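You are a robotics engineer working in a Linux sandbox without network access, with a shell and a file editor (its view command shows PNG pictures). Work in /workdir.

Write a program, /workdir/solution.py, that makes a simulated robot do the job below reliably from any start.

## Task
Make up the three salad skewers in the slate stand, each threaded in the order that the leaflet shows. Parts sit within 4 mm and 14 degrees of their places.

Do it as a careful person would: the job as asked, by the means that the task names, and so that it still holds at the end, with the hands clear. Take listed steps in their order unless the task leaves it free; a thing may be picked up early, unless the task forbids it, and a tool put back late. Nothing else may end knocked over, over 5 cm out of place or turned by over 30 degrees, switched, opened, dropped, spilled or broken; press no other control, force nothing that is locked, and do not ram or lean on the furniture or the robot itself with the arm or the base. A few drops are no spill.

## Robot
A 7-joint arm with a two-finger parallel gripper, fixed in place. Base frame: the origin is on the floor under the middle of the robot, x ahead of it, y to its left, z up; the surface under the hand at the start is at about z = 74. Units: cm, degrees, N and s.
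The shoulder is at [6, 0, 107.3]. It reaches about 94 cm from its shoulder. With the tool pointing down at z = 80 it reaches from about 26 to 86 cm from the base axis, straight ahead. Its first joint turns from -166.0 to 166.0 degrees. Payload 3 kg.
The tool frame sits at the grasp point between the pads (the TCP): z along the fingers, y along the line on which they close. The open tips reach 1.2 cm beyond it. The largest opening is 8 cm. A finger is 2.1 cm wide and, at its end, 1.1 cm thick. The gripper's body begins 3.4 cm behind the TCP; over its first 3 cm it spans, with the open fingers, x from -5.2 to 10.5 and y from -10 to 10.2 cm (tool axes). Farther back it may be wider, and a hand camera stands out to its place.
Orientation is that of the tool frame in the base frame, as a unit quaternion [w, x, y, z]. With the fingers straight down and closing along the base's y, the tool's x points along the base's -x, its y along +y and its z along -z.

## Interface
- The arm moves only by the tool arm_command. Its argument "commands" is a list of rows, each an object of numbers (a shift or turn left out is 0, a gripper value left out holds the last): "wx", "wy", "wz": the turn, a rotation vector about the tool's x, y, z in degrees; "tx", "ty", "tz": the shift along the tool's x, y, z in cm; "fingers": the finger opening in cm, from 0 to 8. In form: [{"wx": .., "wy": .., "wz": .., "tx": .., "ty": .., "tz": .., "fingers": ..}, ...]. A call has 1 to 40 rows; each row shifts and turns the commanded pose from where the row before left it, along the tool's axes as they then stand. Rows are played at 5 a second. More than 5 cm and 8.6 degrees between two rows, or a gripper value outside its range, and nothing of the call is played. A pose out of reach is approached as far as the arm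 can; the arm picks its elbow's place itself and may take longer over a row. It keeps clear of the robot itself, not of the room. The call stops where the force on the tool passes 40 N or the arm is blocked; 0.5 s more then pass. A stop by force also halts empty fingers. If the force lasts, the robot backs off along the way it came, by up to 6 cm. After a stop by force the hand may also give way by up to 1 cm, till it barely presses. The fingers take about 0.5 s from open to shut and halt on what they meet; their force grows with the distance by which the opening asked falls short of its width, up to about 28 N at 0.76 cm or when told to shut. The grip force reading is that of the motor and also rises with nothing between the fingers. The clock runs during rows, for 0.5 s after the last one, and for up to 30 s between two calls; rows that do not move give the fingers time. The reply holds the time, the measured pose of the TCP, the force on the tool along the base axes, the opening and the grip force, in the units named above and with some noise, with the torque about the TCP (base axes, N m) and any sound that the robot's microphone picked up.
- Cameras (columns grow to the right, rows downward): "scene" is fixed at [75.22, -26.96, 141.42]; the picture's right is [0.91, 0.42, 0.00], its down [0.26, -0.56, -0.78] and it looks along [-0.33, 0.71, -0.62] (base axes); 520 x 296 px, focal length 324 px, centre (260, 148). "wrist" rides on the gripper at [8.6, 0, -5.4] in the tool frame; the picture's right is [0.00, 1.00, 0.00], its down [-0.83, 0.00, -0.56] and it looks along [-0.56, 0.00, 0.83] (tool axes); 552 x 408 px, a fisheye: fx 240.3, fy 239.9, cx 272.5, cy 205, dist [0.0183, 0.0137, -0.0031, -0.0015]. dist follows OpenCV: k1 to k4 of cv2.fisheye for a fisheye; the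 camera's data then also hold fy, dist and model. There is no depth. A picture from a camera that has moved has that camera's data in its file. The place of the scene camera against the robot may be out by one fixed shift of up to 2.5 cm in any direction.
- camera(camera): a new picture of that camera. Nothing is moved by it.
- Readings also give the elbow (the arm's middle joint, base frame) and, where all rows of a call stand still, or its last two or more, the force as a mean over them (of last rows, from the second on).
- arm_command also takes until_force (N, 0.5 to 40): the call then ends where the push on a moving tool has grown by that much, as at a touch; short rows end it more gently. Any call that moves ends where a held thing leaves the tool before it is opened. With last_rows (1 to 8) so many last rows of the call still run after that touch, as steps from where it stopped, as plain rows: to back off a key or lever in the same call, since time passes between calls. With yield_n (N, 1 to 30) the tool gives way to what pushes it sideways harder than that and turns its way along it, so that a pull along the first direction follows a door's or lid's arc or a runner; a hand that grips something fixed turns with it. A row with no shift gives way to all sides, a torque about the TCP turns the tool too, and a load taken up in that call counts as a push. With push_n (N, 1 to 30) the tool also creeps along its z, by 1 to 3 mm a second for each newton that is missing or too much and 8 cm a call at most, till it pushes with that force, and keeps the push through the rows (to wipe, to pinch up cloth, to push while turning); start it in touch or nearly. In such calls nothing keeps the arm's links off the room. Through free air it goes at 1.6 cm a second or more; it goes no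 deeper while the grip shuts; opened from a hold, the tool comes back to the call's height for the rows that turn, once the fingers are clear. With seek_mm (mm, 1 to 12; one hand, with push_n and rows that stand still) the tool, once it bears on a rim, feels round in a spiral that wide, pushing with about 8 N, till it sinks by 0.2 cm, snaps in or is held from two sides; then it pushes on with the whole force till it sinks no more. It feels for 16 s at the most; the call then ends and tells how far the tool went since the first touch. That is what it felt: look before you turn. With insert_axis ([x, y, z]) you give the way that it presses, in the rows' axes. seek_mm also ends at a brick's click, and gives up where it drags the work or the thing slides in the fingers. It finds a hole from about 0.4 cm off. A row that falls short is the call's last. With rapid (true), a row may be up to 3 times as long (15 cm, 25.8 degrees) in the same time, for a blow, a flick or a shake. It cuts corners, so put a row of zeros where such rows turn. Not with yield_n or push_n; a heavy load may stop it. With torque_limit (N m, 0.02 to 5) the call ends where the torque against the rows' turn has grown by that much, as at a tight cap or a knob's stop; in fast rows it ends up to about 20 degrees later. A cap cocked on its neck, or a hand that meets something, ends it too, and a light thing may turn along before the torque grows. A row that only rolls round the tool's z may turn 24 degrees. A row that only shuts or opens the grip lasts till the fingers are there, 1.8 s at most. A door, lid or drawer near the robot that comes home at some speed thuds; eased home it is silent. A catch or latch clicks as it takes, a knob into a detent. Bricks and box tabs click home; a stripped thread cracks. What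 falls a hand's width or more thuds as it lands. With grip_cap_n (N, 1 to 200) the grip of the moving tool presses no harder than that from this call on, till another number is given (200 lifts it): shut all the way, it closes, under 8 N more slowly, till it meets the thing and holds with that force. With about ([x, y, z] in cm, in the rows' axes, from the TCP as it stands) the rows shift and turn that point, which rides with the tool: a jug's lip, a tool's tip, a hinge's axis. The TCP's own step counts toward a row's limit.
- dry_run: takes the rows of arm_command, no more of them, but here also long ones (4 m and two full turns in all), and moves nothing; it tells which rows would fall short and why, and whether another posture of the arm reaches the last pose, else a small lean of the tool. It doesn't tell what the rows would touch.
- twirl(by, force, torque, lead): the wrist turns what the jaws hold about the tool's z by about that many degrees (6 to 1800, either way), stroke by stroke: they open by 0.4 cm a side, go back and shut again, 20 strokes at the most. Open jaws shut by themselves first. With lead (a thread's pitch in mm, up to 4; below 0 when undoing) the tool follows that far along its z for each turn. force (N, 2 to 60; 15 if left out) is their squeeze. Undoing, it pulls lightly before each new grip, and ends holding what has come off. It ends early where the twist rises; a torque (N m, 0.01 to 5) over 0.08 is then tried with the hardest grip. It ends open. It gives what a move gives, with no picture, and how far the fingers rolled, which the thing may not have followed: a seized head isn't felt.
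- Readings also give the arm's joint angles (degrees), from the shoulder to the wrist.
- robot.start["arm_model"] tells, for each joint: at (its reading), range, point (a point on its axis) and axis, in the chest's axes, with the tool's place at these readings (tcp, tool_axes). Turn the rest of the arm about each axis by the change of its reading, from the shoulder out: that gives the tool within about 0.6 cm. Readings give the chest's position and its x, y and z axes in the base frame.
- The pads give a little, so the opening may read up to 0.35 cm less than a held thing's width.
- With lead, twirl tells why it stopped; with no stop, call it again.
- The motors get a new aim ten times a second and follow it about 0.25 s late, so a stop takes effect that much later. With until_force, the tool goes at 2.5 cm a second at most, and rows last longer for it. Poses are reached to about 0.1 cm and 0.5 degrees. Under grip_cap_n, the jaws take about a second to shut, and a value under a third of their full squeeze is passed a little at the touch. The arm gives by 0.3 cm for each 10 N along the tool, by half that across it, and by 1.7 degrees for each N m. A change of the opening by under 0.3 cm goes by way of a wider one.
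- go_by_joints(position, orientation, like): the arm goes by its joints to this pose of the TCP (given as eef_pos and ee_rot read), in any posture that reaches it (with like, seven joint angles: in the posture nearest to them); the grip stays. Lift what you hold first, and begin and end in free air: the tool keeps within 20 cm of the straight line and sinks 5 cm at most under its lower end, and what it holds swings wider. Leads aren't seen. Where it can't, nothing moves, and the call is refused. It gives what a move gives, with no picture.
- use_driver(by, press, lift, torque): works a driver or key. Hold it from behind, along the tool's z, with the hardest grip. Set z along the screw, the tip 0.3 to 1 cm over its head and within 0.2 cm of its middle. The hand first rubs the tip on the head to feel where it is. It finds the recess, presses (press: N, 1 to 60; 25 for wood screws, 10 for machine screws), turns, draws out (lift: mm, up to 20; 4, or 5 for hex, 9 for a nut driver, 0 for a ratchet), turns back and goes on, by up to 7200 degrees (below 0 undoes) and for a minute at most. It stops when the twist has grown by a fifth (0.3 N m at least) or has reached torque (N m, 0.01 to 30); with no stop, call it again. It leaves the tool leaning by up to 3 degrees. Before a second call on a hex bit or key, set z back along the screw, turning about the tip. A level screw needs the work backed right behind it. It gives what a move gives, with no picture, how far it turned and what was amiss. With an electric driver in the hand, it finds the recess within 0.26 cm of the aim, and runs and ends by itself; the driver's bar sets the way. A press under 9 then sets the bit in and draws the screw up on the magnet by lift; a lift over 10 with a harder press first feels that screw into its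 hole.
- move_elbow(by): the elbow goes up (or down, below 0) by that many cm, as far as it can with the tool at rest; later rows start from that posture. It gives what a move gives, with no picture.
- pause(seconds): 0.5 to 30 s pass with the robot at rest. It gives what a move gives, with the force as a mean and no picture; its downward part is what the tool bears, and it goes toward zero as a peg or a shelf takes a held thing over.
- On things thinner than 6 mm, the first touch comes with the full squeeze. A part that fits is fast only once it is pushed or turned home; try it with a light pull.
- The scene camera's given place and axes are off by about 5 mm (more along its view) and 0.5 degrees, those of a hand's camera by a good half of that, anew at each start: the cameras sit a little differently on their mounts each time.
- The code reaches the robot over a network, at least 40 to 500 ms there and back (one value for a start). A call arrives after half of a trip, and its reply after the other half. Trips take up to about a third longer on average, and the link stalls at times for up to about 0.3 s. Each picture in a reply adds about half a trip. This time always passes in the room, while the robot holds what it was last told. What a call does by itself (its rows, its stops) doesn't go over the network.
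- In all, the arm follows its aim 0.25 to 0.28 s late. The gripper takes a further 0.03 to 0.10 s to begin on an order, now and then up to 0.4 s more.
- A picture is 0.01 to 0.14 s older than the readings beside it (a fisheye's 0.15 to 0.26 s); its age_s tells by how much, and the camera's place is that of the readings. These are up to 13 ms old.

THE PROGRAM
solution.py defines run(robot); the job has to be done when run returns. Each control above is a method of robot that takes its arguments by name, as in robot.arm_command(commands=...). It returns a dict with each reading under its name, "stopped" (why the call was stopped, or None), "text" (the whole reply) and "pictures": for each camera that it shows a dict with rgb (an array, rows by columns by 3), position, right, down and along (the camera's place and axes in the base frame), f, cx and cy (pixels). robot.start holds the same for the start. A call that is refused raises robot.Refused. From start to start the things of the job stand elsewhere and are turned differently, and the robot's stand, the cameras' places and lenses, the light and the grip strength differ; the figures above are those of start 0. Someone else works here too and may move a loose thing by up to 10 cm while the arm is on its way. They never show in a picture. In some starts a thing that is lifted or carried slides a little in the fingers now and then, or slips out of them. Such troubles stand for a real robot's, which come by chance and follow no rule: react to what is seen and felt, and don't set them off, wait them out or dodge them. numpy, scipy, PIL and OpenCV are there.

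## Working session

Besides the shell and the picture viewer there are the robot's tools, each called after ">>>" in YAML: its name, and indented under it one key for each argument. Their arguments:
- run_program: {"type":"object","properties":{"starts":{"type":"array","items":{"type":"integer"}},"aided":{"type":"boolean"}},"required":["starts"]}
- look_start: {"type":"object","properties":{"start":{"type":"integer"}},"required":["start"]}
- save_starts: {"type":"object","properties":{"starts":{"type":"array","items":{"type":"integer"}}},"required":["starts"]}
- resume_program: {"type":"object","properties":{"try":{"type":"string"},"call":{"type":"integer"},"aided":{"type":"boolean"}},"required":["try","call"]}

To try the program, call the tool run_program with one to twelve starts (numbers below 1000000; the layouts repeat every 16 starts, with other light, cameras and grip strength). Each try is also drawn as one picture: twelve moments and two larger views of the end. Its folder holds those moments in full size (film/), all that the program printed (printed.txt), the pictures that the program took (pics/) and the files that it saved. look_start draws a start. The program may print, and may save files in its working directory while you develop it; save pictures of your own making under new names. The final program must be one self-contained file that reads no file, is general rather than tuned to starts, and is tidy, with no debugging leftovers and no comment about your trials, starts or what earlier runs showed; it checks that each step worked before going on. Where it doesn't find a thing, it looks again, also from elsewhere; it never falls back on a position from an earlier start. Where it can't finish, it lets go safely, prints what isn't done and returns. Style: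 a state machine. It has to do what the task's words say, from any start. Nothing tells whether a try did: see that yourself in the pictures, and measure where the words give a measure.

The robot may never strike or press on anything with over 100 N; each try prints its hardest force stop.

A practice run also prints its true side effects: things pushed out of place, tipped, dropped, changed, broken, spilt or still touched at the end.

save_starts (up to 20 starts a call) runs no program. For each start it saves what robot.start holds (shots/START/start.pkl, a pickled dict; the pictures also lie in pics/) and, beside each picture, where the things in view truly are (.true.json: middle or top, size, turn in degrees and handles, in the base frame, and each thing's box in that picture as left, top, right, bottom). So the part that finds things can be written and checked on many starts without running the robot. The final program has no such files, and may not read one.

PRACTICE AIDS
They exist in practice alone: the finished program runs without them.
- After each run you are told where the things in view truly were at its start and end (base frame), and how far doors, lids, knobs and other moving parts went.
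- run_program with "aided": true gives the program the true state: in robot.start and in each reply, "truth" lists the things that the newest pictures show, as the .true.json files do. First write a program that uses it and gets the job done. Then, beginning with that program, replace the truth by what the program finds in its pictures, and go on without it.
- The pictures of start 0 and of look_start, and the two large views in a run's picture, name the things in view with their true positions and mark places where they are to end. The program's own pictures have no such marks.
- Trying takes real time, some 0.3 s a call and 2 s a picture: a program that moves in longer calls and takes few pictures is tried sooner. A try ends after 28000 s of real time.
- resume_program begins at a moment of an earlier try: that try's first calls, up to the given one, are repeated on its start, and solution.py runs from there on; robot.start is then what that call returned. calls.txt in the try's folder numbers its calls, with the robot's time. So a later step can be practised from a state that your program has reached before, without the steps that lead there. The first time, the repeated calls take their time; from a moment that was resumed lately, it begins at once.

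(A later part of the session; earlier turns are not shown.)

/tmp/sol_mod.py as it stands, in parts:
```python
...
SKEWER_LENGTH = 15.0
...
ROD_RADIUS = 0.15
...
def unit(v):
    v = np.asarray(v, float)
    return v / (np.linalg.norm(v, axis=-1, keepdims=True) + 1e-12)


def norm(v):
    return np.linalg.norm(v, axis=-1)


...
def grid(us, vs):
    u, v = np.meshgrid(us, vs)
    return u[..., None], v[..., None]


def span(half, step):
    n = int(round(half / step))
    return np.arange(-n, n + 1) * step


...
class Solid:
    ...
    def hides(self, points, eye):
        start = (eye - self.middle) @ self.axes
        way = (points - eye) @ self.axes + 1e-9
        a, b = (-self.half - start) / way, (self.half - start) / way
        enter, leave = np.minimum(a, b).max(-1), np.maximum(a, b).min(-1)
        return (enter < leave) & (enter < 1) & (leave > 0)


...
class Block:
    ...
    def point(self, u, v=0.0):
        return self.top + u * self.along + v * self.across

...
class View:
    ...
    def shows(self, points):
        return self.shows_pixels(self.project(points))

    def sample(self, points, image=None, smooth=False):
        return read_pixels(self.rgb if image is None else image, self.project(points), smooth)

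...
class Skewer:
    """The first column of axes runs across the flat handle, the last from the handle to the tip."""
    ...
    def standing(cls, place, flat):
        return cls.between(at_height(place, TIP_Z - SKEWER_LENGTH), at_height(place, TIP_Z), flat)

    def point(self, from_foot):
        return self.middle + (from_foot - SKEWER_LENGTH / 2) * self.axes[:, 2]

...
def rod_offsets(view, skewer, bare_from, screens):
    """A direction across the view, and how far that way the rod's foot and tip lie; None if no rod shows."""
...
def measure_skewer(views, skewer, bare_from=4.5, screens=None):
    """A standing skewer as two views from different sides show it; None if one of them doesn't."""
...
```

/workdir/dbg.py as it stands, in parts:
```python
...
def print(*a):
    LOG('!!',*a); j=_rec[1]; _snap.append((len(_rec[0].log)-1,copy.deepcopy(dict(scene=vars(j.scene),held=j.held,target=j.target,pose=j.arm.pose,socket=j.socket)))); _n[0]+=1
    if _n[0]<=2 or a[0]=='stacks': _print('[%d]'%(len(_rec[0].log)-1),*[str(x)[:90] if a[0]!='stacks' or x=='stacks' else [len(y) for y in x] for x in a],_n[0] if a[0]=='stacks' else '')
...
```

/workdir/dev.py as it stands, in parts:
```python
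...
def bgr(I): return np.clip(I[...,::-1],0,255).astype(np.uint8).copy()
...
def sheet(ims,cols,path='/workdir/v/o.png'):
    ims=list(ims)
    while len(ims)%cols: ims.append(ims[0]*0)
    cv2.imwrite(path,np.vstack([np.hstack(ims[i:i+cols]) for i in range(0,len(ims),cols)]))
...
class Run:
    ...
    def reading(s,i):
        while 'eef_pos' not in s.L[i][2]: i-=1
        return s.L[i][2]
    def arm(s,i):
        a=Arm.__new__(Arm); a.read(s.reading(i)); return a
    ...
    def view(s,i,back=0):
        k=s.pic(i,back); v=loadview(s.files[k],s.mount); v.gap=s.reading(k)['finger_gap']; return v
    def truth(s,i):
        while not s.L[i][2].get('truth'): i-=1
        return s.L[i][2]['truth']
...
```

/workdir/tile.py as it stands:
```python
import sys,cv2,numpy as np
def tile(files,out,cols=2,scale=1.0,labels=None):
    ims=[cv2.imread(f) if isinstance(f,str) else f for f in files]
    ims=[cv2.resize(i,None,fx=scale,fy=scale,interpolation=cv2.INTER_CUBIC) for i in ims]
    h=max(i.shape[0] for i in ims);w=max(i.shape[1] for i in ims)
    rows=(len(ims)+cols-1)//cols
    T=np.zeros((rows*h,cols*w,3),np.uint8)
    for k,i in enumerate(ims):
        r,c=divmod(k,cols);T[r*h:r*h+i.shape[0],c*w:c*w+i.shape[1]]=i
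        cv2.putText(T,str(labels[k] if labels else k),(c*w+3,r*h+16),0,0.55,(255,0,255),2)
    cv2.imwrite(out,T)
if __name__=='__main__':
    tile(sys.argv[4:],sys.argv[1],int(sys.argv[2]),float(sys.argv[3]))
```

```bash
cd /workdir && cat src/c_survey.py src/d_fine.py
```

```text
# ---------------------------------------------------------------- board, holder and leaflet

def find_rectangle(views, guess, yaw, leeway, size, lean=90.0, dark=False):
    """The middle, yaw and edge contrast (0 to 1) of a light or dark rectangle at the height of guess."""
    half = np.array(size[:2]) / 2
    marks = np.linspace(-0.85, 0.85, 7)
    rim = np.array([[s, m] for s in (-1, 1) for m in marks] + [[m, s] for s in (-1, 1) for m in marks])
    outward = np.trunc(rim)
    greys = [view.rgb.mean(-1) for view in views]

    def brightness(points):
        return np.ma.array([view.sample(points, grey) for view, grey in zip(views, greys)],
                           mask=[~view.shows(points) for view in views])

    def score(poses, fineness):
        middle = np.c_[poses[:, :2], np.full(len(poses), guess[2])][:, None]
        right = heading(poses[:, 2])[:, None]
        up = heading(poses[:, 2] + 90)[:, None] * np.sin(np.radians(lean)) + UP * np.cos(np.radians(lean))
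        inner, outer = (brightness(middle + flat[:, :1] * right + flat[:, 1:] * up)
                        for flat in (rim * half + side * outward * max(0.8 * fineness, 0.2) for side in (-1, 1)))
        in_each_view = np.tanh((inner - outer) / 30).mean(0).filled(0)
        without_glare = np.tanh((inner.min(0) - outer.min(0)) / 30).filled(0)
        return (in_each_view + without_glare).mean(1) / (-2 if dark else 2)

    (x, y, yaw), contrast = best_on_grid(score, [*guess[:2], yaw], leeway, (1.0, 1.0, 55 / norm(half)))
    return np.array([x, y, guess[2]]), yaw, contrast


def find_block(views, guess, yaw, leeway, size):
    top, yaw, contrast = find_rectangle(views, at_height(guess, COUNTER_Z + size[2]), yaw, leeway, size)
    return Block(top, yaw, size) if contrast > 0.4 else None


def find_leaflet(views, guess, yaw):
    """The leaflet and the room behind it, found by its black panel."""
    panel, yaw, contrast = find_rectangle(views, at_height(guess, PANEL_Z), yaw, (13, 13, 30), PANEL_SIZE,
                                          LEAFLET_LEAN, dark=True)
    if contrast < 0.6:
        return None
    right = heading(yaw)
    up = turn(-LEAFLET_LEAN * right) @ UP
    back = np.cross(up, right)
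    middle = panel - PANEL_PLACE[0] * right - PANEL_PLACE[1] * up + 12 * back
    return Solid(middle, np.array([right, back, up]).T, np.array([LEAFLET_SIZE[0], 24, LEAFLET_SIZE[1]]) / 2)


# ---------------------------------------------------------------- pieces

@dataclass(frozen=True)
class Kind:
    shape: str
    radius: float
    height: float
    end_radius: float
    hues: tuple = None

    def tint(self, view):
        """How much each pixel has the colour of this kind, from 0 to 1."""
        h, s, v = view.hsv
        if self.hues is None:
            around = cv2.morphologyEx(v, cv2.MORPH_CLOSE, np.ones((71, 71), np.uint8))
            dark = np.maximum(ramp(v, 70, 50), ramp(v / (around + 1), 0.66, 0.5))
            green = ramp((view.rgb[..., 1] - view.rgb[..., 0]) / (v + 10), 0.02, 0.12)
            return dark * (1 - green) * ramp(s * v, 45, 30)
        low, high, pale = self.hues
        return ramp(np.minimum(h - low, high - h), -1.5, 1.5) * ramp(s, 0.7 * pale, 1.3 * pale) * ramp(s * v, 4, 15)


KINDS = {
    "cucumber": Kind("disc", 1.7, 1.4, 1.7, (68, 150, 0.14)),
    "carrot": Kind("disc", 1.3, 1.3, 1.3, (17, 37, 0.42)),
    "cheese": Kind("cube", 1.0, 2.0, 1.0, (39, 58, 0.3)),
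    "tomato": Kind("ball", 1.3, 2.3, 0.6, (-20, 16, 0.42)),
    "olive": Kind("ball", 0.95, 2.1, 0.5),
}


def spot_pieces(views, middle, yaw, half, board, screens, names=tuple(KINDS)):
    """Name, place and score of each piece that the views agree on, in a rectangle on the counter."""
    cell = 0.25
    u, v = grid(span(half[0], cell), span(half[1], cell))
    ground = at_height(middle, 0) + u * heading(yaw) + v * heading(yaw + 90)
    on_board = board.outside(ground) < 0
    tints = [np.stack([view.tint(name) for name in names], -1) for view in views]
    scores = np.zeros(ground.shape[:2] + (len(names),))
    for floor, where in ((COUNTER_Z, ~on_board), (board.top[2], on_board)):
        points = ground + (floor + 1.0) * UP
        total, count = 0.0, 0.0
        for view, tint in zip(views, tints):
            seen = view.shows(points) & (view.origin[2] - floor > 0.4 * norm(points - view.origin))
            for screen in screens:
                seen &= ~screen.hides(points, view.origin)
            total = total + seen[..., None] * view.sample(points, tint).reshape(scores.shape)
            count = count + seen[..., None]
        agreed = (total / np.maximum(count, 1)) ** 2 * (count >= min(2, len(views)))
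        for k, name in enumerate(names):
            r = norm(np.dstack(grid(span(4, cell), span(4, cell)))) - KINDS[name].radius
            core, ring = r < -0.15, (r > 1.0) & (r < 1.8)
            scores[where, k] = cv2.filter2D(agreed[..., k], -1, core / core.sum() - ring / ring.sum())[where]
    found = []
    while scores.max() > 0.45:
        row, col, k = np.unravel_index(scores.argmax(), scores.shape)
        floor = board.top[2] if on_board[row, col] else COUNTER_Z
        found.append((names[k], ground[row, col] + (floor + 1.0) * UP, scores[row, col, k]))
        scores[norm(ground - ground[row, col]) < KINDS[names[k]].radius + 1.0] = 0
    return found


# ---------------------------------------------------------------- the exact lie of a piece

EDGE_RAYS = 60


@dataclass(eq=False)
class Piece:
    """A piece of food; the last column of axes runs along its bore."""
    name: str
    middle: np.ndarray
    axes: np.ndarray = field(default_factory=lambda: np.eye(3))
    doubt: float = 0.0              # that it is there at all, from 0 to 1
    tries: int = 0

    @property
    def kind(self):
        return KINDS[self.name]

    @property
    def bore(self):
        return self.axes[:, 2] * (1 if self.axes[2, 2] >= 0 else -1)

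    @property
    def tilt(self):
        return float(np.degrees(np.arccos(min(self.bore[2], 1.0))))

    def surface(self):
        return self.middle + surface_points(self.kind) @ self.axes.T

    def width(self, direction):
        return np.ptp(direction @ self.surface().T, axis=-1)

    def solid(self):
        kind = self.kind
        return Solid(self.middle, self.axes, np.array([kind.radius, kind.radius, kind.height / 2]))

    def distance(self, points):
        q = (points - self.middle) @ self.axes
        radius = norm(surface_points(self.kind)[:, :2]).max()
        d = np.stack([norm(q[..., :2]) - radius, np.abs(q[..., 2]) - self.kind.height / 2], -1)
        return norm(np.maximum(d, 0)) + np.minimum(d.max(-1), 0)

    def balls(self):
        return np.r_[self.middle, norm(surface_points(self.kind)).max()][None]

    def changed(self, by):
        return replace(self, middle=self.middle + by[:3], axes=turn(by[3:]) @ self.axes)


@functools.lru_cache
def surface_points(kind):
    if kind.shape == "cube":
        return np.array(list(itertools.product((-1, 1), repeat=3))) * kind.radius
    levels = np.array([-1, 1] if kind.shape == "disc" else [-1, -0.8, -0.55, -0.28, 0, 0.28, 0.55, 0.8, 1])
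    radii = np.sqrt(kind.radius ** 2 - (kind.radius ** 2 - kind.end_radius ** 2) * levels ** 2)
    return np.vstack([r * heading(np.arange(0, 360, 15.0)) + level * kind.height / 2 * UP
                      for r, level in zip(radii, levels)])


def axes_along(bore):
    side = unit(np.cross(bore, [0.62, 0.78, 0.09]))
    return np.stack([side, np.cross(bore, side), bore], -1)


def outside_outline(view, piece, pixels):
    """How many pixels each of these pixels lies outside the piece's outline in a view."""
    corners = view.project(piece.surface())
    corners = corners[cv2.convexHull(corners.astype(np.float32), returnPoints=False)[:, 0]]
    sides = unit(np.roll(corners, -1, 0) - corners)
    normals = np.c_[sides[:, 1], -sides[:, 0]]
    return (pixels @ normals.T - (corners * normals).sum(1)).max(1)


def edge_pixels(view, piece, leeway):
    """The piece's edge as the view shows it, within so many cm of the outline that is expected."""
    middle = view.project(piece.middle)
    per_cm = view.focal[0] / norm(piece.middle - view.origin)
    radii = np.arange(0, (1.8 * piece.kind.radius + leeway) * per_cm + 6, 0.5)
    rays = heading(np.arange(EDGE_RAYS) * 360.0 / EDGE_RAYS)[:, None, :2]
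    pixels = middle + rays * radii[:, None]
    tint = read_pixels(view.tint(piece.name), pixels)
    colour = np.log(read_pixels(view.rgb, pixels) + 25)
    step = norm(ndimage.gaussian_filter1d(colour, 1.2, axis=1, order=1))
    inner, outer = (ndimage.uniform_filter1d(np.roll(tint, shift, 1), 5, axis=1) for shift in (5, -5))
    near = np.abs(outside_outline(view, piece, pixels.reshape(-1, 2))).reshape(tint.shape) < leeway * per_cm
    strength = step * inner * (1 - 0.85 * outer) * near
    peak = strength.argmax(1)
    weights = (np.abs(np.arange(len(radii)) - peak[:, None]) <= 3) * step ** 2
    found = middle + rays[:, 0] * ((weights @ radii) / (weights.sum(1) + 1e-12))[:, None]
    return found[(strength.max(1) > 0.03) & view.shows_pixels(found)]


def bore_contrast(view, mouths, normals):
    """How much darker than all around it a view is at places where a bore may open."""
    ring = heading(np.arange(0, 360, 30.0))
    marks = np.vstack([0.38 * ring, 0.11 * ring[::2]])
    shade = np.log(view.sample(mouths[..., None, :] + marks @ np.swapaxes(axes_along(normals), -1, -2), view.hsv[2]) + 8)
    return shade[..., :12].reshape(shade.shape[:-1] + (4, 3)).mean(-1).min(-1) - shade[..., 12:].mean(-1)


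def facing_end(view, piece):
    """The mouth of the bore that is turned to the camera, its direction, and how squarely it is."""
    facing = piece.bore @ unit(view.origin - piece.middle)
    normal = piece.bore * np.sign(facing)
    return piece.middle + normal * piece.kind.height / 2, normal, abs(facing)


def bore_pixel(view, piece, leeway=0.35):
    """Where the bore's mouth shows, or None."""
    mouth, normal, facing = facing_end(view, piece)
    if facing < 0.25:
        return None
    u, v = grid(span(leeway, 0.035), span(leeway, 0.035))
    points = mouth + np.concatenate([u, v], -1) @ axes_along(normal)[:, :2].T
    contrast = bore_contrast(view, points, normal)
    if contrast.max() < 0.08:
        return None
    weights = np.maximum(contrast - 0.6 * contrast.max(), 0)
    return view.project(np.tensordot(weights, points, 2) / weights.sum())


def fitted(piece, views, edges, mouths, trust):
    """The piece moved to match edges and mouths; trust is how far each of its six values may be off."""
    def errors(x):
        moved = piece.changed(x * trust)
        parts = [outside_outline(view, moved, edge) / 1.2 for view, edge in zip(views, edges)]
        parts += [np.tile(view.project(facing_end(view, moved)[0]) - uv, 4) / 0.8
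                  for view, uv in zip(views, mouths) if uv is not None]
        return np.concatenate(parts + [x])

    trust = np.asarray(trust, float)
    fit = least_squares(errors, np.zeros(6), loss="cauchy", max_nfev=30, ftol=1e-4)
    return piece.changed(fit.x * trust), fit.cost


def likely_bore(views, piece):
    """The direction from a round piece's middle in which the views show a mouth most plainly."""
    k = np.arange(3000) + 0.5
    z = 1 - 2 * k / len(k)
    normals = heading(137.508 * k) * np.sqrt(1 - z * z)[:, None] + z[:, None] * UP
    scores = 0.0
    for view in views:
        facing = normals @ unit(view.origin - piece.middle)
        ends = normals * np.sign(facing)[:, None]
        contrast = bore_contrast(view, piece.middle + ends * piece.kind.height / 2, ends)
        scores = scores + np.clip(contrast - 0.1, -0.1, 0.5) * ramp(np.abs(facing), 0.15, 0.4)
    return normals[scores.argmax()]


def outline_match(view, piece, edge):
    """The share of a piece's outline along which the view shows its edge."""
    return (np.abs(outside_outline(view, piece, edge)) < 1.6).sum() / EDGE_RAYS


def bore_evidence(views, piece):
    """From below 0 (views that face the bore show none) to 1 for each view that shows it plainly."""
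    total = 0.0
    for view in views:
        mouth, normal, facing = facing_end(view, piece)
        if facing > 0.2:
            total += (np.clip(bore_contrast(view, mouth, normal), 0, 0.3) - 0.05) * 4 * ramp(facing, 0.2, 0.5)
    return total


def best_fit(views, starts, edges, trust, with_bore=False):
    results = []
    for start in starts:
        mouths = [bore_pixel(view, start) if with_bore else None for view in views]
        piece, cost = fitted(start, views, edges, mouths, trust)
        results.append((cost - (15 * bore_evidence(views, piece) if with_bore else 0), piece))
    return min(results, key=lambda result: result[0])[1]


def measure_upright(views, name, place):
    """The piece near a place, if it stands with its bore upright; else None."""
    trust = (1, 1, 0.5, 0.01, 0.01, 45)
    starts = [Piece(name, place, turn(yaw * UP)) for yaw in ((0, 30, 60) if name == "cheese" else (0,))]
    piece = best_fit(views, starts, [edge_pixels(view, starts[0], 1.0) for view in views], trust)
    edges = [edge_pixels(view, piece, 0.35) for view in views]
    piece = best_fit(views, [piece], edges, trust, with_bore=True)
    match = np.mean([outline_match(view, piece, edge) for view, edge in zip(views, edges)])
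    return piece if match > 0.62 and bore_evidence(views, piece) > 0.6 * len(views) else None


def measure_tilted(views, name, place):
    """The piece near a place, however it lies; None if the views show no such piece."""
    trust = (1, 1, 0.5, 45, 45, 45)
    flat = [turn(yaw * UP) for yaw in ((0, 30, 60) if name == "cheese" else (0,))]
    leaning = [turn(tilt * heading(yaw)) for tilt, yaws in ((90, range(0, 180, 45)), (40, range(0, 360, 90)))
               for yaw in yaws]
    edges = [edge_pixels(view, Piece(name, place), 1.3) for view in views]
    piece = best_fit(views, [Piece(name, place, axes) for axes in flat + leaning], edges, trust)
    edges = [edge_pixels(view, piece, 0.35) for view in views]
    piece = best_fit(views, [piece], edges, trust)
    if name == "cheese":
        guesses = [np.roll(piece.axes, k, 1) for k in range(3)]
    else:
        guesses = [piece.axes, axes_along(likely_bore(views, piece))]
    piece = best_fit(views, [Piece(name, piece.middle, axes) for axes in guesses], edges, trust, with_bore=True)
    match = np.mean([outline_match(view, piece, edge) for view, edge in zip(views, edges)])
    return piece if match > 0.55 else None


def measure_held(view, piece):
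    """A held piece as a view in the tool's frame shows it; None if it isn't near where it was."""
    for leeway in (0.6, 0.3):
        edge = edge_pixels(view, piece, leeway)
        piece, _ = fitted(piece, [view], [edge], [bore_pixel(view, piece, leeway)], (0.3, 0.3, 0.002, 0.2, 1, 2))
    return piece if coverage(view, piece) > 0.4 else None


def coverage(view, piece):
    """The share of the view's pixels inside a piece's outline that have its colour."""
    points = piece.middle + 0.7 * (piece.surface() - piece.middle)
    return float(view.sample(points, view.tint(piece.name)).mean())


# ---------------------------------------------------------------- skewers

@dataclass(eq=False)
class Skewer:
    """The first column of axes runs across the flat handle, the last from the handle to the tip."""
    middle: np.ndarray
    axes: np.ndarray

    @classmethod
    def between(cls, foot, tip, flat):
        up = unit(tip - foot)
        flat = unit(flat - up * (flat @ up))
        return cls((foot + tip) / 2, np.stack([flat, np.cross(up, flat), up], -1))

    @classmethod
    def standing(cls, place, flat):
        return cls.between(at_height(place, TIP_Z - SKEWER_LENGTH), at_height(place, TIP_Z), flat)

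    def point(self, from_foot):
        return self.middle + (from_foot - SKEWER_LENGTH / 2) * self.axes[:, 2]

    @property
    def foot(self):
        return self.point(0.0)

    @property
    def tip(self):
        return self.point(SKEWER_LENGTH)

    def solid(self):
        return Solid(self.middle, self.axes, np.array([0.3, 0.3, SKEWER_LENGTH / 2]))

    def balls(self):
        return np.array([np.r_[self.point(length), 0.7] for length in np.arange(0.5, SKEWER_LENGTH)])


def rod_offsets(view, skewer, bare_from, screens):
    """A direction across the view, and how far that way the rod's foot and tip lie; None if no rod shows."""
    cell = 0.025
    side = unit(np.cross(skewer.axes[:, 2], view.origin - skewer.tip))
    lengths = np.arange(bare_from, SKEWER_LENGTH - 0.7, 0.1)
    line = skewer.point(lengths[:, None])
    seen = view.shows(line)
    for screen in screens:
        seen &= ~screen.hides(line, view.origin)
    if seen.sum() < 10:
        return None
    across = span(1.8, cell)
    strip = view.sample(line[seen, None] + across[:, None] * side, smooth=True)
    stands_out = np.minimum(*(norm(strip - np.roll(strip, shift, 1)) for shift in (-14, 14)))
    bar = ndimage.uniform_filter1d(np.tanh(stands_out / 20), int(2 * ROD_RADIUS / cell) + 1, axis=1)
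    foot, tip = grid(span(0.6, 0.05), span(1.2, cell))
    columns = (foot + (tip - foot) * lengths[seen] / SKEWER_LENGTH - across[0]) / cell
    scores = ndimage.map_coordinates(bar, np.broadcast_arrays(np.arange(len(bar)), columns), order=1).mean(-1)
    scores = scores - np.median(scores) - 0.25 * foot[..., 0] ** 2
    if scores.max() < 0.15:
        return None
    weights = np.maximum(scores - 0.9 * scores.max(), 0)[..., None]
    return side, np.array([(weights * end).sum() for end in (foot, tip)]) / weights.sum()


def measure_skewer(views, skewer, bare_from=4.5, screens=None):
    """A standing skewer as two views from different sides show it; None if one of them doesn't."""
    for _ in range(2):
        found = [rod_offsets(view, skewer, bare_from, screens[k] if screens else ()) for k, view in enumerate(views)]
        if any(f is None for f in found):
            return None
        sides, offsets = (np.array(column) for column in zip(*found))
        foot, tip = np.c_[np.linalg.lstsq(sides[:, :2], offsets, rcond=None)[0].T, np.zeros(2)]
        skewer = Skewer.between(skewer.foot + foot, skewer.tip + tip, skewer.axes[:, 0])
    return skewer


def measure_held_skewer(view, skewer):
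    """A held skewer as a view in the tool's frame shows it; None if it doesn't."""
    found = rod_offsets(view, skewer, 0.5, ())
    if not found:
        return None
    side, (foot, tip) = found
    return Skewer.between(skewer.foot + foot * side, skewer.tip + tip * side, skewer.axes[:, 0])
```

```bash
cd /workdir && cat dev.py rec.py t19.py t22.py t23.py t24.py; python3 t23.py 015
```

```text
import sys,glob,json,pickle,os
_src=''.join(open(f).read() for f in sorted(glob.glob('/workdir/src/*.py')))
open('/tmp/sol_mod.py','w').write(_src); sys.path.insert(0,'/tmp')
import sol_mod as S
from sol_mod import *
from tile import tile
np.set_printoptions(precision=2,suppress=True,linewidth=170)
def loadview(path,mount=None):
    p=json.load(open(path.replace('.png','.json')));p['rgb']=cv2.imread(path)[...,::-1].copy();return View(p,mount)
def bgr(I): return np.clip(I[...,::-1],0,255).astype(np.uint8).copy()
def dataset(s):
    d=pickle.load(open('/workdir/cache.pkl','rb'))[s]
    return [loadview(f,d['mount']) for f in d['files'][1:]],Block(d['top'],d['yaw'],STAND_SIZE),d['truth']
def closeups():
    out=[]
    for d in sorted(glob.glob('/workdir/runs/011_*')+glob.glob('/workdir/runs/012_*')):
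        m=pickle.load(open(d+'/meta.pkl','rb')); L=pickle.load(open(d+'/log.pkl','rb'))
        T=[t for n,k,rep in L for t in rep.get('truth') or []]
        names=dict(zip([i for i,l in enumerate(L) if l[0] in('start','camera')],sorted(glob.glob(d+'/pics/*_wrist.png'))))
        blocks=[Block(t,y,s) for (t,y),s in zip(m['blocks'],(STAND_SIZE,BOARD_SIZE,HOLDER_SIZE))]
        if d.endswith('start5'): blocks[1].top=blocks[1].top+4.2*blocks[1].across
        for name,c,files in m['meta']:
            t=min((t for t in T if name in t['name']),key=lambda t:norm(np.array(t['centre'])-c))
            if norm(np.array(t['centre'])-c)>2: t=None
            out.append(dict(dir=d,name=name,c=c,files=[names[f] for f in files],truth=t,mount=m['mount'],blocks=blocks))
    return out
def draw_piece(w,p,edge=None,half=45,size=210):
    u,v=w.project(p.middle).astype(int); I=np.pad(w.rgb,((60,60),(60,60),(0,0)))[v-half+60:v+half+60,u-half+60:u+half+60]
    if p.name=='olive': I=255*(I/255)**.6
    k=size/(2*half); I=cv2.resize(bgr(I),(size,size),interpolation=cv2.INTER_CUBIC); f=lambda q:((q-[u-half,v-half]+.5)*k-.5)
    cv2.polylines(I,[(cv2.convexHull(f(w.project(p.surface())).astype(np.float32))*16).astype(np.int32)],True,(255,255,0),1,cv2.LINE_AA,4)
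    m,n,fc=facing_end(w,p); cv2.circle(I,tuple((f(w.project(m))*16).astype(int)),30,(255,0,255),-1,cv2.LINE_AA,4)
    if edge is not None:
        for e in edge: cv2.circle(I,tuple(f(e).round().astype(int)),1,(0,0,0),-1)
    return I
def sheet(ims,cols,path='/workdir/v/o.png'):
    ims=list(ims)
    while len(ims)%cols: ims.append(ims[0]*0)
    cv2.imwrite(path,np.vstack([np.hstack(ims[i:i+cols]) for i in range(0,len(ims),cols)]))
import re
class Run:
    def __init__(s,d):
        if not os.path.isdir(d): d=sorted(glob.glob(f'/workdir/runs/{d}'))[-1]
        s.d=d; s.L=pickle.load(open(d+'/log.pkl','rb')); m=pickle.load(open(d+'/meta.pkl','rb')); s.mount=m['mount']
        s.stand,s.board,s.holder=[b and Block(*b,z) for b,z in zip(m['blocks'],(STAND_SIZE,BOARD_SIZE,HOLDER_SIZE))]
        idx=[i for i,l in enumerate(s.L) if l[0]=='start' or l[0]=='camera' and l[1]['camera']=='wrist']
        s.files=dict(zip(idx,sorted(glob.glob(d+'/pics/*_wrist.png'))))
        s.lines=[(int(re.match(r'\[(\d+)',l).group(1)),l.split('] ',1)[1].strip()) for l in open(d+'/dbg.txt') if l.startswith('[')]
    def reading(s,i):
        while 'eef_pos' not in s.L[i][2]: i-=1
        return s.L[i][2]
    def arm(s,i):
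        a=Arm.__new__(Arm); a.read(s.reading(i)); return a
    def pic(s,i,back=0):
        return [k for k in s.files if k<=i][-1-back]
    def view(s,i,back=0):
        k=s.pic(i,back); v=loadview(s.files[k],s.mount); v.gap=s.reading(k)['finger_gap']; return v
    def truth(s,i):
        while not s.L[i][2].get('truth'): i-=1
        return s.L[i][2]['truth']
    def near(s,i,name,p):
        T=[t for t in s.truth(i) if name in t['name']]
        return min(T,key=lambda t:norm(np.array(t['centre'])-p)) if T else None
def nums(t): return np.array([float(x) for x in re.findall(r'-?\d+\.\d*|nan',t)])

def snap(R,i):
    def back(x):
        if isinstance(x,tuple) and len(x)==3 and isinstance(x[0],str) and x[0]=='@': return getattr(S,x[1])(**{k:back(v) for k,v in x[2].items()})
        if isinstance(x,dict): return {k:back(v) for k,v in x.items()}
        if isinstance(x,list): return [back(v) for v in x]
        return x
    d=back(pickle.load(open(R.d+'/snap.pkl','rb'))[i]); sc=Scene(); vars(sc).update(d['scene']); d['scene']=sc; return d


import pickle as _pickle
class Recorder:
    def __init__(s, robot):
        s._r=robot; s.start=robot.start; s.Refused=robot.Refused; s.log=[('start',{},s._strip(robot.start))]; s.truth=robot.start.get('truth'); s.last=robot.start
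    def _strip(s,rep):
        return dict(rep)
    def __getattr__(s,name):
        f=getattr(s._r,name)
        def call(**k):
            rep=f(**k); s.log.append((name,k,s._strip(rep))); s.last=rep
            if rep.get('truth') is not None: s.truth=rep['truth']
            return rep
        return call
    def save(s):
        out=[]
        for n,k,rep in s.log:
            rep=dict(rep); rep['pictures']={c:{a:b for a,b in p.items() if a!='rgb'} for c,p in (rep.get('pictures') or {}).items()}
            out.append((n,k,rep))
        _pickle.dump(out,open('log.pkl','wb'))
from dev import *
R=Run(sys.argv[1]); F=[]
for a in sys.argv[4:]:
    i,n=map(int,a.split(':')) if ':' in a else (int(a),1)
    F+=[R.pic(i,b) for b in range(n)][::-1]
tile([R.files[k] for k in F],'v/o.png',int(sys.argv[2]),float(sys.argv[3]),F)
from dev import *
import collections
H=collections.Counter(); P=collections.Counter(); C=[]; D={}
for d in sorted(glob.glob('runs/'+sys.argv[1]+'_*')):
    R=Run(d); n=0; m=0
    for i,l in R.lines:
        if l.startswith('piece'): name=l.split()[1]
        if l.startswith('rod'): n=0; D.setdefault(name,[]).append(nums(l)[6:12])
        if l.startswith('thread'):
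            n+=1
            if nums(l)[1]>1.2: H[(name,n)]+=1
        if l.startswith('skewer'): m=0
        if l.startswith("plant "):
            m+=1
            if nums(l)[-1]>1.5: P[m]+=1
        if l.startswith('check'): C.append(nums(l)[0])
print(sorted(H.items())); print('plant',sorted(P.items())); print('check',np.sort(C)[:8])
for k,v in D.items(): print(k,len(v),np.median(v,0),np.std(v,0),np.abs(v).max(0))
# disturbances: changes of true places of loose things, and of held things in the hand
from dev import *
for d in sorted(glob.glob('runs/'+sys.argv[1]+('_*' if '_' not in sys.argv[1] else ''))):
    R=Run(d); known=[]; prev=None; out=[]; closed=False; last=None
    for i,(n,k,rep) in enumerate(R.L):
        if n=='arm_command' and 'grip_cap_n' in k: closed=k['commands'][0]['fingers']==0; prev=None
        if rep.get('stopped') and 'as much as was asked' not in rep['stopped']: out.append(f"{i}: STOP {rep['stopped'][:110]}")
        if 'sound' in rep.get('text','') or 'heard' in rep.get('text',''): out.append(f"{i}: "+' '.join(l for l in rep['text'].split('\n') if 'sound' in l or 'heard' in l)[:80])
        T=rep.get('truth')
        if not T or n=='dry_run': continue
        a=R.arm(i)
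        if closed and n=='arm_command':
            H=[t for t in T if norm(np.array(t['centre'])-a.position)<(7.5 if a.gap<.6 else 2.2) and ('skewer' in t['name'])==(a.gap<.6)]
            if H:
                t=min(H,key=lambda t:norm((np.array(t['centre'])-a.position)[:2])); c=(np.array(t['centre'])-a.position)@a.axes
                if prev is not None and norm(c-prev)>0.3: out.append(f"{i}: slide {t['name']} {c-prev} tilt {t['tilt']}")
                prev=c
        for t in T:
            c=np.array(t['centre'])
            if c[2]>77.5 and 'skewer' not in t['name'] or norm(c-a.position)<(9 if 'skewer' in t['name'] else 4): continue
            if not any(w in t['name'] for w in ('skewer','chunk','cube','tomato','olive','slate','garnish')): continue
            if not any(q['name']==t['name'] and norm(c-q['centre'])<0.5 for q in known):
                if sum(q['name']==t['name'] for q in known)>=(3 if any(w in t['name'] for w in ('steel','chunk','cube','tomato','olive')) else 1) and not (R.stand.outside(c)<0 and 'steel' in t['name']):
                    if not any(l.startswith('put') and norm(nums(l)[:2]-c[:2])<2.5 for _,l in R.lines): out.append(f"{i}: new place {t['name']} {c} tilt {t['tilt']}")
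                known.append(t)
    print(d[5:],*out[:int(sys.argv[2]) if len(sys.argv)>2 else 8],sep='\n    ')
from dev import *
here=pose([40,40,95],45,0)
for s in range(16):
    f=f'/tmp/scene{s}.pkl'
    if not os.path.exists(f): continue
    sc=pickle.load(open(f,'rb'))
    for p in sc.loose: p.tries=0
    for p in sc.loose:
        if p.doubt>.4: continue
        V=[]; B=[]
        for k in range(4):
            L=lookouts(sc,here,p.middle,V)
            if not len(L): B.append(None); break
            e=L[0][:3]+tool_axes(*L[0][3:])@CAMERA_PLACE; V.append(type('V',(),dict(origin=e))); B.append((round(bearing(p.middle-e)),round(norm(p.middle-e))))
        if None in B or abs(abs(wrap(B[0][0]-B[1][0]))-90)>35 or max(b[1] for b in B[:2])>17: print(s,p.name,p.middle,B)
015_start17
015_start19
015_start20
015_start22
015_start23
015_start24
015_start25
015_start26
015_start27
    601: slide cherry tomato [-0.04 -0.05  0.47] tilt 179
015_start28
015_start29
015_start31
```

```bash
cd /workdir && python3 t22.py 015; for s in 29 27; do echo == $s; grep -n '!!' runs/015_start$s/dbg.txt | head -12; done; sed -n 1,14p runs/015_start29/dbg.txt; grep -A14 '^\[5[89]' runs/015_start27/dbg.txt | head -40; cat runs/015_start27/printed.txt | tail -30
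```

```text
[(('carrot', 1), 25), (('carrot', 2), 6), (('carrot', 3), 1), (('cheese', 1), 27), (('cheese', 2), 4), (('cheese', 6), 1), (('cucumber', 1), 29), (('cucumber', 2), 2), (('cucumber', 3), 1), (('olive', 1), 30), (('olive', 2), 1), (('tomato', 1), 30), (('tomato', 2), 1), (('tomato', 4), 1), (('tomato', 5), 1)]
plant [(1, 30), (2, 2), (3, 1), (7, 1)]
check [0.89 0.96 0.96 0.98 0.98 0.98 0.98 0.98]
cucumber 32 [-0.11 -0.03  0.    0.    1.92  0.09] [0.12 0.05 0.   0.04 0.89 0.47] [0.27 0.08 0.   0.08 4.19 1.07]
carrot 32 [-0.14 -0.03  0.   -0.01  2.23 -0.08] [0.14 0.05 0.   0.04 2.04 0.39] [0.33 0.09 0.   0.09 6.74 0.88]
cheese 32 [-0.08 -0.01  0.    0.01 -0.76 -0.07] [0.15 0.05 0.   0.02 1.47 0.84] [0.43 0.09 0.   0.03 5.65 2.97]
tomato 32 [-0.09 -0.02  0.    0.    0.52  0.01] [0.16 0.05 0.   0.05 1.39 0.52] [0.49 0.09 0.   0.11 4.84 1.73]
olive 31 [-0.02 -0.02  0.    0.02  0.91  0.05] [0.11 0.05 0.   0.02 1.34 0.22] [0.24 0.09 0.   0.08 6.21 0.63]
== 29
4:[84 p21] !! check_skewer: the skewer doesn't stand in its socket
5:[100 p24] !! plant_skewer: the socket isn't where it was
6:[103 p25] !! plant_skewer: the socket isn't where it was
7:[106 p26] !! plant_skewer: the socket isn't where it was
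8:[109 p27] !! plant_skewer: the socket isn't where it was
9:[112 p28] !! plant_skewer: the socket isn't where it was
10:[115 p29] !! plant_skewer: the socket isn't where it was
25:[197 p30] !! plant_skewer: the handle doesn't find its socket
26:[201 p31] !! plant_skewer: the socket isn't where it was
27:[202 p31] !! stacks [[], [], []]
== 27
92:[652 p125] !! thread: the tip doesn't find the bore of the tomato
100:[695 p131] !! stacks [['cucumber', 'cheese', 'tomato', 'carrot', 'olive'], ['carrot', 'tomato', 'cucumber', 'olive', 'cheese'], ['cheese', 'olive', 'carrot', 'cucumber', 'tomato']]
[64 p19] skewer [ 0.05 -0.   13.41] [-0.   -0.02 -0.  ] [-0.   -0.02 -0.  ]
[69 p19] plant 0.00 0.00 -0.04
[76 p19] plant 0.15 0.00 2.27
[84 p21] !! check_skewer: the skewer doesn't stand in its socket
[100 p24] !! plant_skewer: the socket isn't where it was
[103 p25] !! plant_skewer: the socket isn't where it was
[106 p26] !! plant_skewer: the socket isn't where it was
[109 p27] !! plant_skewer: the socket isn't where it was
[112 p28] !! plant_skewer: the socket isn't where it was
[115 p29] !! plant_skewer: the socket isn't where it was
[118 p30] skewer [ 0.07 -0.12 13.56] [-0.   -0.09 -0.  ] [-0.   -0.13 -0.  ]
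[122 p30] plant 0.00 0.00 -0.27
[129 p30] plant 0.15 0.00 -0.31
[134 p30] plant -0.15 0.00 -0.33
[586 p120] put [ 43.89  40.08  77.05 150.   -45.97]
[595 p122] piece tomato [43.9  39.84 76.21] 0.00 2 2.00
[597 p122] grasp [43.92 39.87 76.61 60.   -5.  ] 3.80 nan
[607 p125] rod [-0.02  0.08 12.63] held [-0.07  0.    0.41] [ 0.49 -0.06  0.  ] [-0.03 -0.29  0.12]
[616 p125] thread 0.00 -0.39 3.90 [ 0.7 -0.1  0. ]
[627 p125] thread 0.17 0.71 3.90 [ 0.1 -0.2  0.1]
[631 p125] thread -0.17 -0.00 3.90 [0.5 1.  1.6]
[636 p125] thread 0.00 0.33 3.90 [ 0.   1.2 -0.4]
[647 p125] thread 0.34 1.37 3.90 [-0.4  0.5  0.6]
[651 p125] thread -0.34 -0.00 3.90 [0.9 0.5 1.3]
[652 p125] !! thread: the tip doesn't find the bore of the tomato
[655 p125] put [48.12 40.21 76.73 45.   -5.19]
[665 p127] piece tomato [48.26 40.26 76.19] 0.00 2 2.00
[667 p127] grasp [ 48.22  40.29  76.69 135.    -5.  ] 3.80 nan
[678 p130] rod [-0.36 -0.29 12.63] held [-0.02 -0.    0.64] [-0.32 -0.02 -0.  ] [ 0.05  4.56 -0.3 ]
[684 p130] thread 0.00 1.72 3.90 [ 0.2  0.3 -0.3]
[691 p130] thread 0.17 2.52 3.90 [ 0.5  0.1 -0.8]
[652] thread: the tip doesn't find the bore of the tomato 
[695] stacks [5, 5, 5] 2
```

```bash
cd /workdir && python3 t19.py 015_start29 2 1.0 84:2 && ls runs/015_start29 && head -c 1500 runs/015_start29/calls.txt
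```

```text
calls.txt
dbg.txt
film
film.png
log.pkl
meta.pkl
pics
printed.txt
snap.pkl
solution.py
1 0.1 s camera
2 0.5 s dry_run
3 3.8 s arm_command
4 3.9 s camera
5 4.2 s dry_run
6 7.7 s arm_command
7 7.9 s camera
8 8.2 s dry_run
9 11.1 s arm_command
10 11.2 s camera
11 11.5 s dry_run
12 14.2 s arm_command
13 14.3 s camera
14 14.6 s dry_run
15 17.9 s arm_command
16 18.1 s camera
17 18.3 s dry_run
18 21.4 s arm_command
19 21.6 s camera
20 23.2 s dry_run
21 26.3 s arm_command
22 26.5 s camera
23 26.8 s dry_run
24 30.1 s arm_command
25 30.2 s camera
26 30.5 s dry_run
27 32.6 s arm_command
28 32.7 s camera
29 33.0 s dry_run
30 35.3 s arm_command
31 35.5 s camera
32 35.8 s dry_run
33 38.3 s arm_command
34 38.5 s camera
35 38.7 s dry_run
36 41.0 s arm_command
37 41.2 s camera
38 41.5 s dry_run
39 43.8 s arm_command
40 43.9 s camera
41 44.2 s dry_run
42 46.5 s arm_command
43 46.7 s camera
44 46.9 s dry_run
45 49.2 s arm_command
46 49.4 s camera
47 59.7 s dry_run
48 64.6 s arm_command
49 64.7 s camera
50 65.0 s dry_run
51 67.9 s arm_command
52 68.0 s camera
53 68.4 s dry_run
54 71.9 s arm_command
55 74.2 s arm_command
56 75.1 s arm_command
57 75.9 s arm_command
58 76.8 s arm_command
59 77.7 s arm_command
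60 79.2 s arm_command
61 81.2 s arm_command
62 81.4 s dry_run
63 85.5 s arm_command
64 85.7 s camera
65 88.3 s arm_command
66 89.2 s arm_command
67 90.3 s arm_command
68 92.1 s arm_command
69 93.2 s arm_command
70 94.5 s arm_command
71 95.8 s arm_command
72 96.7 s arm_command
73 97.8 s arm_command
74 98.7 s arm_command
75 99.6 s arm_command
76 103.7 s arm_command
77 105.2 s arm_
```

View /workdir/v/o.png

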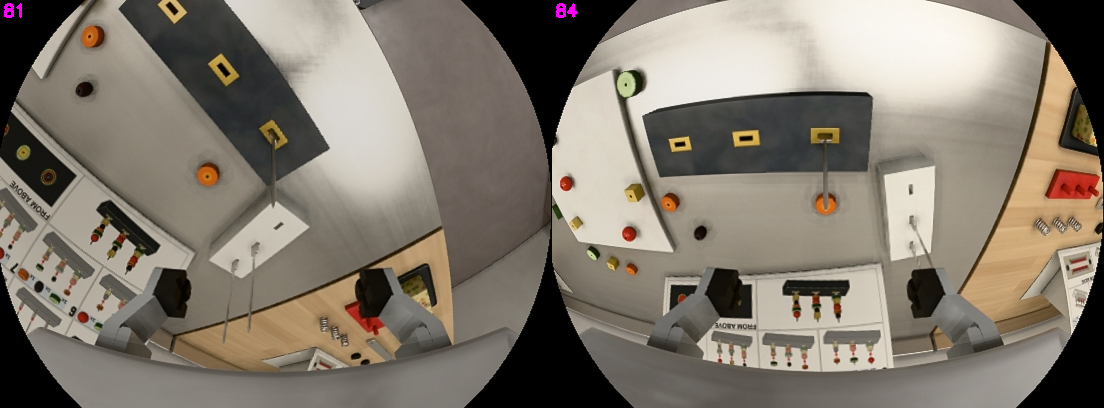

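```bash
cd /workdir && cat > t25.py <<'E'
from dev import *
R=Run(sys.argv[1]); name=sys.argv[2]
for i in range(int(sys.argv[3]),int(sys.argv[4])):
    n,k,rep=R.L[i]
    if n=='dry_run': continue
    a=R.arm(i); T=[t for t in rep.get('truth') or [] if name in t['name']]
    s=''
    if T:
        t=min(T,key=lambda t:norm(np.array(t['centre'])-a.position)); c=np.array(t['centre']); s=f"true {c} in hand {(c-a.position)@a.axes} tilt {t['tilt']} turn {t.get('turn')}"
    print(i,n[:3],a.pose,'gap',a.gap,'F',a.force,'g',R.reading(i)['grip_force'],(rep.get('stopped') or '')[:20],s)
E
python3 t25.py 015_start27 tomato 596 618; python3 t25.py 015_start29 steel 74 85
```

```text
597 arm [43.98 39.88 80.62 60.06 -5.19] gap 5.61 F [-0.6  0.3 -0.7] g 0.1  true [43.9 39.9 76.3] in hand [-0.37  0.08  4.3 ] tilt 180 turn None
598 cam [43.98 39.88 80.62 60.06 -5.19] gap 5.61 F [-0.6  0.3 -0.7] g 0.1  true [43.9 39.9 76.3] in hand [-0.37  0.08  4.3 ] tilt 180 turn None
599 arm [43.89 39.81 76.63 60.06 -5.19] gap 3.81 F [ 0.7  0.8 -0.7] g 0.1  true [43.9 39.9 76.3] in hand [-0.11  0.04  0.32] tilt 180 turn None
600 arm [43.89 39.8  76.64 60.06 -5.19] gap 2.39 F [-0.2  0.1  0. ] g 9.0  true [43.9 39.9 76.4] in hand [-0.11  0.04  0.23] tilt 180 turn None
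601 arm [43.75 39.73 79.71 60.06 -5.19] gap 2.38 F [-0.9 -0.4  1.2] g 8.6  true [43.8 39.8 79. ] in hand [-0.15 -0.01  0.7 ] tilt 179 turn None
603 arm [37.48 56.31 94.44 99.59 -5.06] gap 2.38 F [ 0.  -0.2  0.8] g 8.0  true [37.5 56.4 93.8] in hand [-0.14 -0.03  0.63] tilt 179 turn None
604 cam [37.48 56.31 94.44 99.59 -5.06] gap 2.38 F [ 0.  -0.2  0.8] g 8.0  true [37.5 56.4 93.8] in hand [-0.14 -0.03  0.63] tilt 179 turn None
606 arm [38.7  55.77 94.25 45.21 -5.36] gap 2.38 F [-0.7  0.  -0.4] g 7.3  true [38.8 55.8 93.6] in hand [-0.15 -0.05  0.64] tilt 179 turn None
607 cam [38.7  55.77 94.25 45.21 -5.36] gap 2.38 F [-0.7  0.  -0.4] g 7.3  true [38.8 55.8 93.6] in hand [-0.15 -0.05  0.64] tilt 179 turn None
608 arm [37.74 54.7  92.39 45.21 -5.36] gap 2.38 F [-0.1 -0.8  0.1] g 8.2  true [37.8 54.7 91.7] in hand [-0.11 -0.05  0.68] tilt 179 turn None
609 arm [37.89 54.73 92.35 45.21 -5.47] gap 2.38 F [-0.4  0.4 -0.4] g 8.1  true [37.9 54.8 91.7] in hand [-0.12  0.04  0.64] tilt 179 turn None
610 arm [37.71 54.84 92.28 45.21 -5.47] gap 2.38 F [-0.6  1.   0.4] g 8.2  true [37.7 54.9 91.6] in hand [-0.1   0.05  0.67] tilt 179 turn None
611 arm [37.86 54.65 92.27 45.21 -5.36] gap 2.38 F [0.4 0.3 0.2] g 8.0  true [37.9 54.7 91.6] in hand [-0.13  0.    0.66] tilt 179 turn None
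612 arm [37.85 54.73 92.33 45.21 -5.47] gap 2.38 F [0.2 0.7 0.2] g 7.9  true [37.9 54.8 91.7] in hand [-0.14  0.01  0.62] tilt 179 turn None
613 arm [37.76 54.83 92.37 45.21 -5.36] gap 2.38 F [1.1 0.2 0.6] g 8.2  true [37.8 54.8 91.7] in hand [-0.07 -0.05  0.67] tilt 179 turn None
614 arm [37.78 54.78 92.23 45.21 -5.47] gap 2.38 F [-0.3 -0.3  0.5] g 8.5  true [37.8 54.8 91.6] in hand [-0.09 -0.    0.62] tilt 179 turn None
615 arm [37.77 54.72 91.81 45.21 -5.36] gap 2.38 F [0.3 1.  0.6] g 7.9 stopped in row 5: th true [37.8 54.8 91.2] in hand [-0.13  0.03  0.6 ] tilt 179 turn None
616 arm [37.76 54.66 91.82 45.21 -5.47] gap 2.38 F [ 0.7 -0.1  0. ] g 8.4 stopped in row 3: th true [37.8 54.7 91.2] in hand [-0.12 -0.    0.61] tilt 179 turn None
617 arm [37.76 54.66 92.24 45.23 -5.28] gap 2.38 F [ 0.2  0.6 -0.2] g 8.5  true [37.8 54.7 91.6] in hand [-0.12  0.    0.63] tilt 179 turn None
74 arm [ 19.3   58.57  91.61 123.28   0.  ] gap 0.18 F [-0.4 -0.4  0.4] g 28.6  true [19.3 58.6 85.7] in hand [-0.03 -0.02  5.91] tilt 0 turn None
75 arm [ 19.24  58.66  91.48 123.28   0.  ] gap 0.18 F [ 0.1  0.3 -0.1] g 29.4  true [19.2 58.7 85.6] in hand [-0.06  0.01  5.88] tilt 0 turn None
76 arm [ 19.2   58.67  88.41 123.28  -0.05] gap 0.18 F [-0.1 -0.6  0.4] g 28.8 stopped in row 16: t true [19.2 58.7 82.5] in hand [-0.03 -0.03  5.91] tilt 0 turn None
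77 arm [ 19.2   58.67  88.41 123.28  -0.05] gap 2.52 F [ 0.3  0.2 -0.8] g 0.0  true [19.1 58.7 82.5] in hand [-0.09  0.06  5.91] tilt 0 turn None
78 arm [ 19.26  58.71  92.78 123.28  -0.05] gap 2.52 F [-0.6  0.6  0.1] g 0.0  true [19.1 58.7 82.5] in hand [-0.09  0.12 10.28] tilt 0 turn None
80 arm [18.84 60.21 94.73 99.98 -0.03] gap 7.99 F [-0.5 -0.3 -0.4] g 0.1  true [19.1 58.7 82.5] in hand [ 1.53  0.07 12.23] tilt 0 turn None
81 cam [18.84 60.21 94.73 99.98 -0.03] gap 7.99 F [-0.5 -0.3 -0.4] g 0.1  true [19.1 58.7 82.5] in hand [ 1.53  0.07 12.23] tilt 0 turn None
83 arm [20.26 59.71 94.53 44.67 -0.17] gap 7.99 F [-0.5 -0.1  0.7] g 0.0  true [19.1 58.7 82.5] in hand [ 1.5   0.06 12.03] tilt 0 turn None
84 cam [20.26 59.71 94.53 44.67 -0.17] gap 7.99 F [-0.5 -0.1  0.7] g 0.0  true [19.1 58.7 82.5] in hand [ 1.5   0.06 12.03] tilt 0 turn None
```

```bash
cd /workdir && cat > t26.py <<'E'
from dev import *
def scores_of(view, skewer, bare_from, screens):
    cell = 0.025
    side = unit(np.cross(skewer.axes[:, 2], view.origin - skewer.tip))
    lengths = np.arange(bare_from, SKEWER_LENGTH - 0.7, 0.1)
    line = skewer.point(lengths[:, None])
    seen = view.shows(line)
    for screen in screens:
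        seen &= ~screen.hides(line, view.origin)
    across = span(1.8, cell)
    strip = view.sample(line[seen, None] + across[:, None] * side, smooth=True)
    stands_out = np.minimum(*(norm(strip - np.roll(strip, shift, 1)) for shift in (-14, 14)))
    bar = ndimage.uniform_filter1d(np.tanh(stands_out / 20), int(2 * ROD_RADIUS / cell) + 1, axis=1)
    foot, tip = grid(span(0.6, 0.05), span(1.2, cell))
    columns = (foot + (tip - foot) * lengths[seen] / SKEWER_LENGTH - across[0]) / cell
    scores = ndimage.map_coordinates(bar, np.broadcast_arrays(np.arange(len(bar)), columns), order=1).mean(-1)
    scores = scores - np.median(scores) - 0.25 * foot[..., 0] ** 2
    return scores,strip,bar
if __name__=='__main__':
    R=Run('015_start29'); sk=Skewer.standing(R.stand.point(-8),R.stand.along)
    print(sk.tip,R.stand.top,R.stand.yaw,[ (t['name'],t['centre']) for t in R.truth(84) if 'slate' in t['name'] or 'skewer' in t['name']])
    ims=[]
    for b in (1,0):
        v=R.view(84,b); s,strip,bar=scores_of(v,sk,4.5,()); print(s.max(),rod_offsets(v,sk,4.5,()))
        ims+=[cv2.resize(bgr(strip),None,fx=2,fy=3),cv2.resize(bgr(np.dstack([bar*255]*3)),None,fx=2,fy=3)]
    sheet(ims,4)
    print(measure_skewer([R.view(84,1),R.view(84,0)],sk))
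    print(R.lines[:4])
E
python3 t26.py; python3 t19.py 015_start29 2 1.0 84:2 >/dev/null; python3 t26.py >/dev/null
```

```text
[19.16 58.71 90.  ] [24.81 53.04 77.35] -45.071845696516675 [('steel skewer', [19.1, 58.7, 82.5]), ('steel skewer', [18.9, 73.8, 82.5]), ('steel skewer', [21.3, 77.6, 82.5])]
0.1402842080593109 None
0.3634354913234711 (array([ 0.72, -0.7 ,  0.  ]), array([0.06, 0.04]))
None
[(64, 'skewer [ 0.05 -0.   13.41] [-0.   -0.02 -0.  ] [-0.   -0.02 -0.  ]'), (69, 'plant 0.00 0.00 -0.04'), (76, 'plant 0.15 0.00 2.27'), (84, "!! check_skewer: the skewer doesn't stand in its socket")]
```

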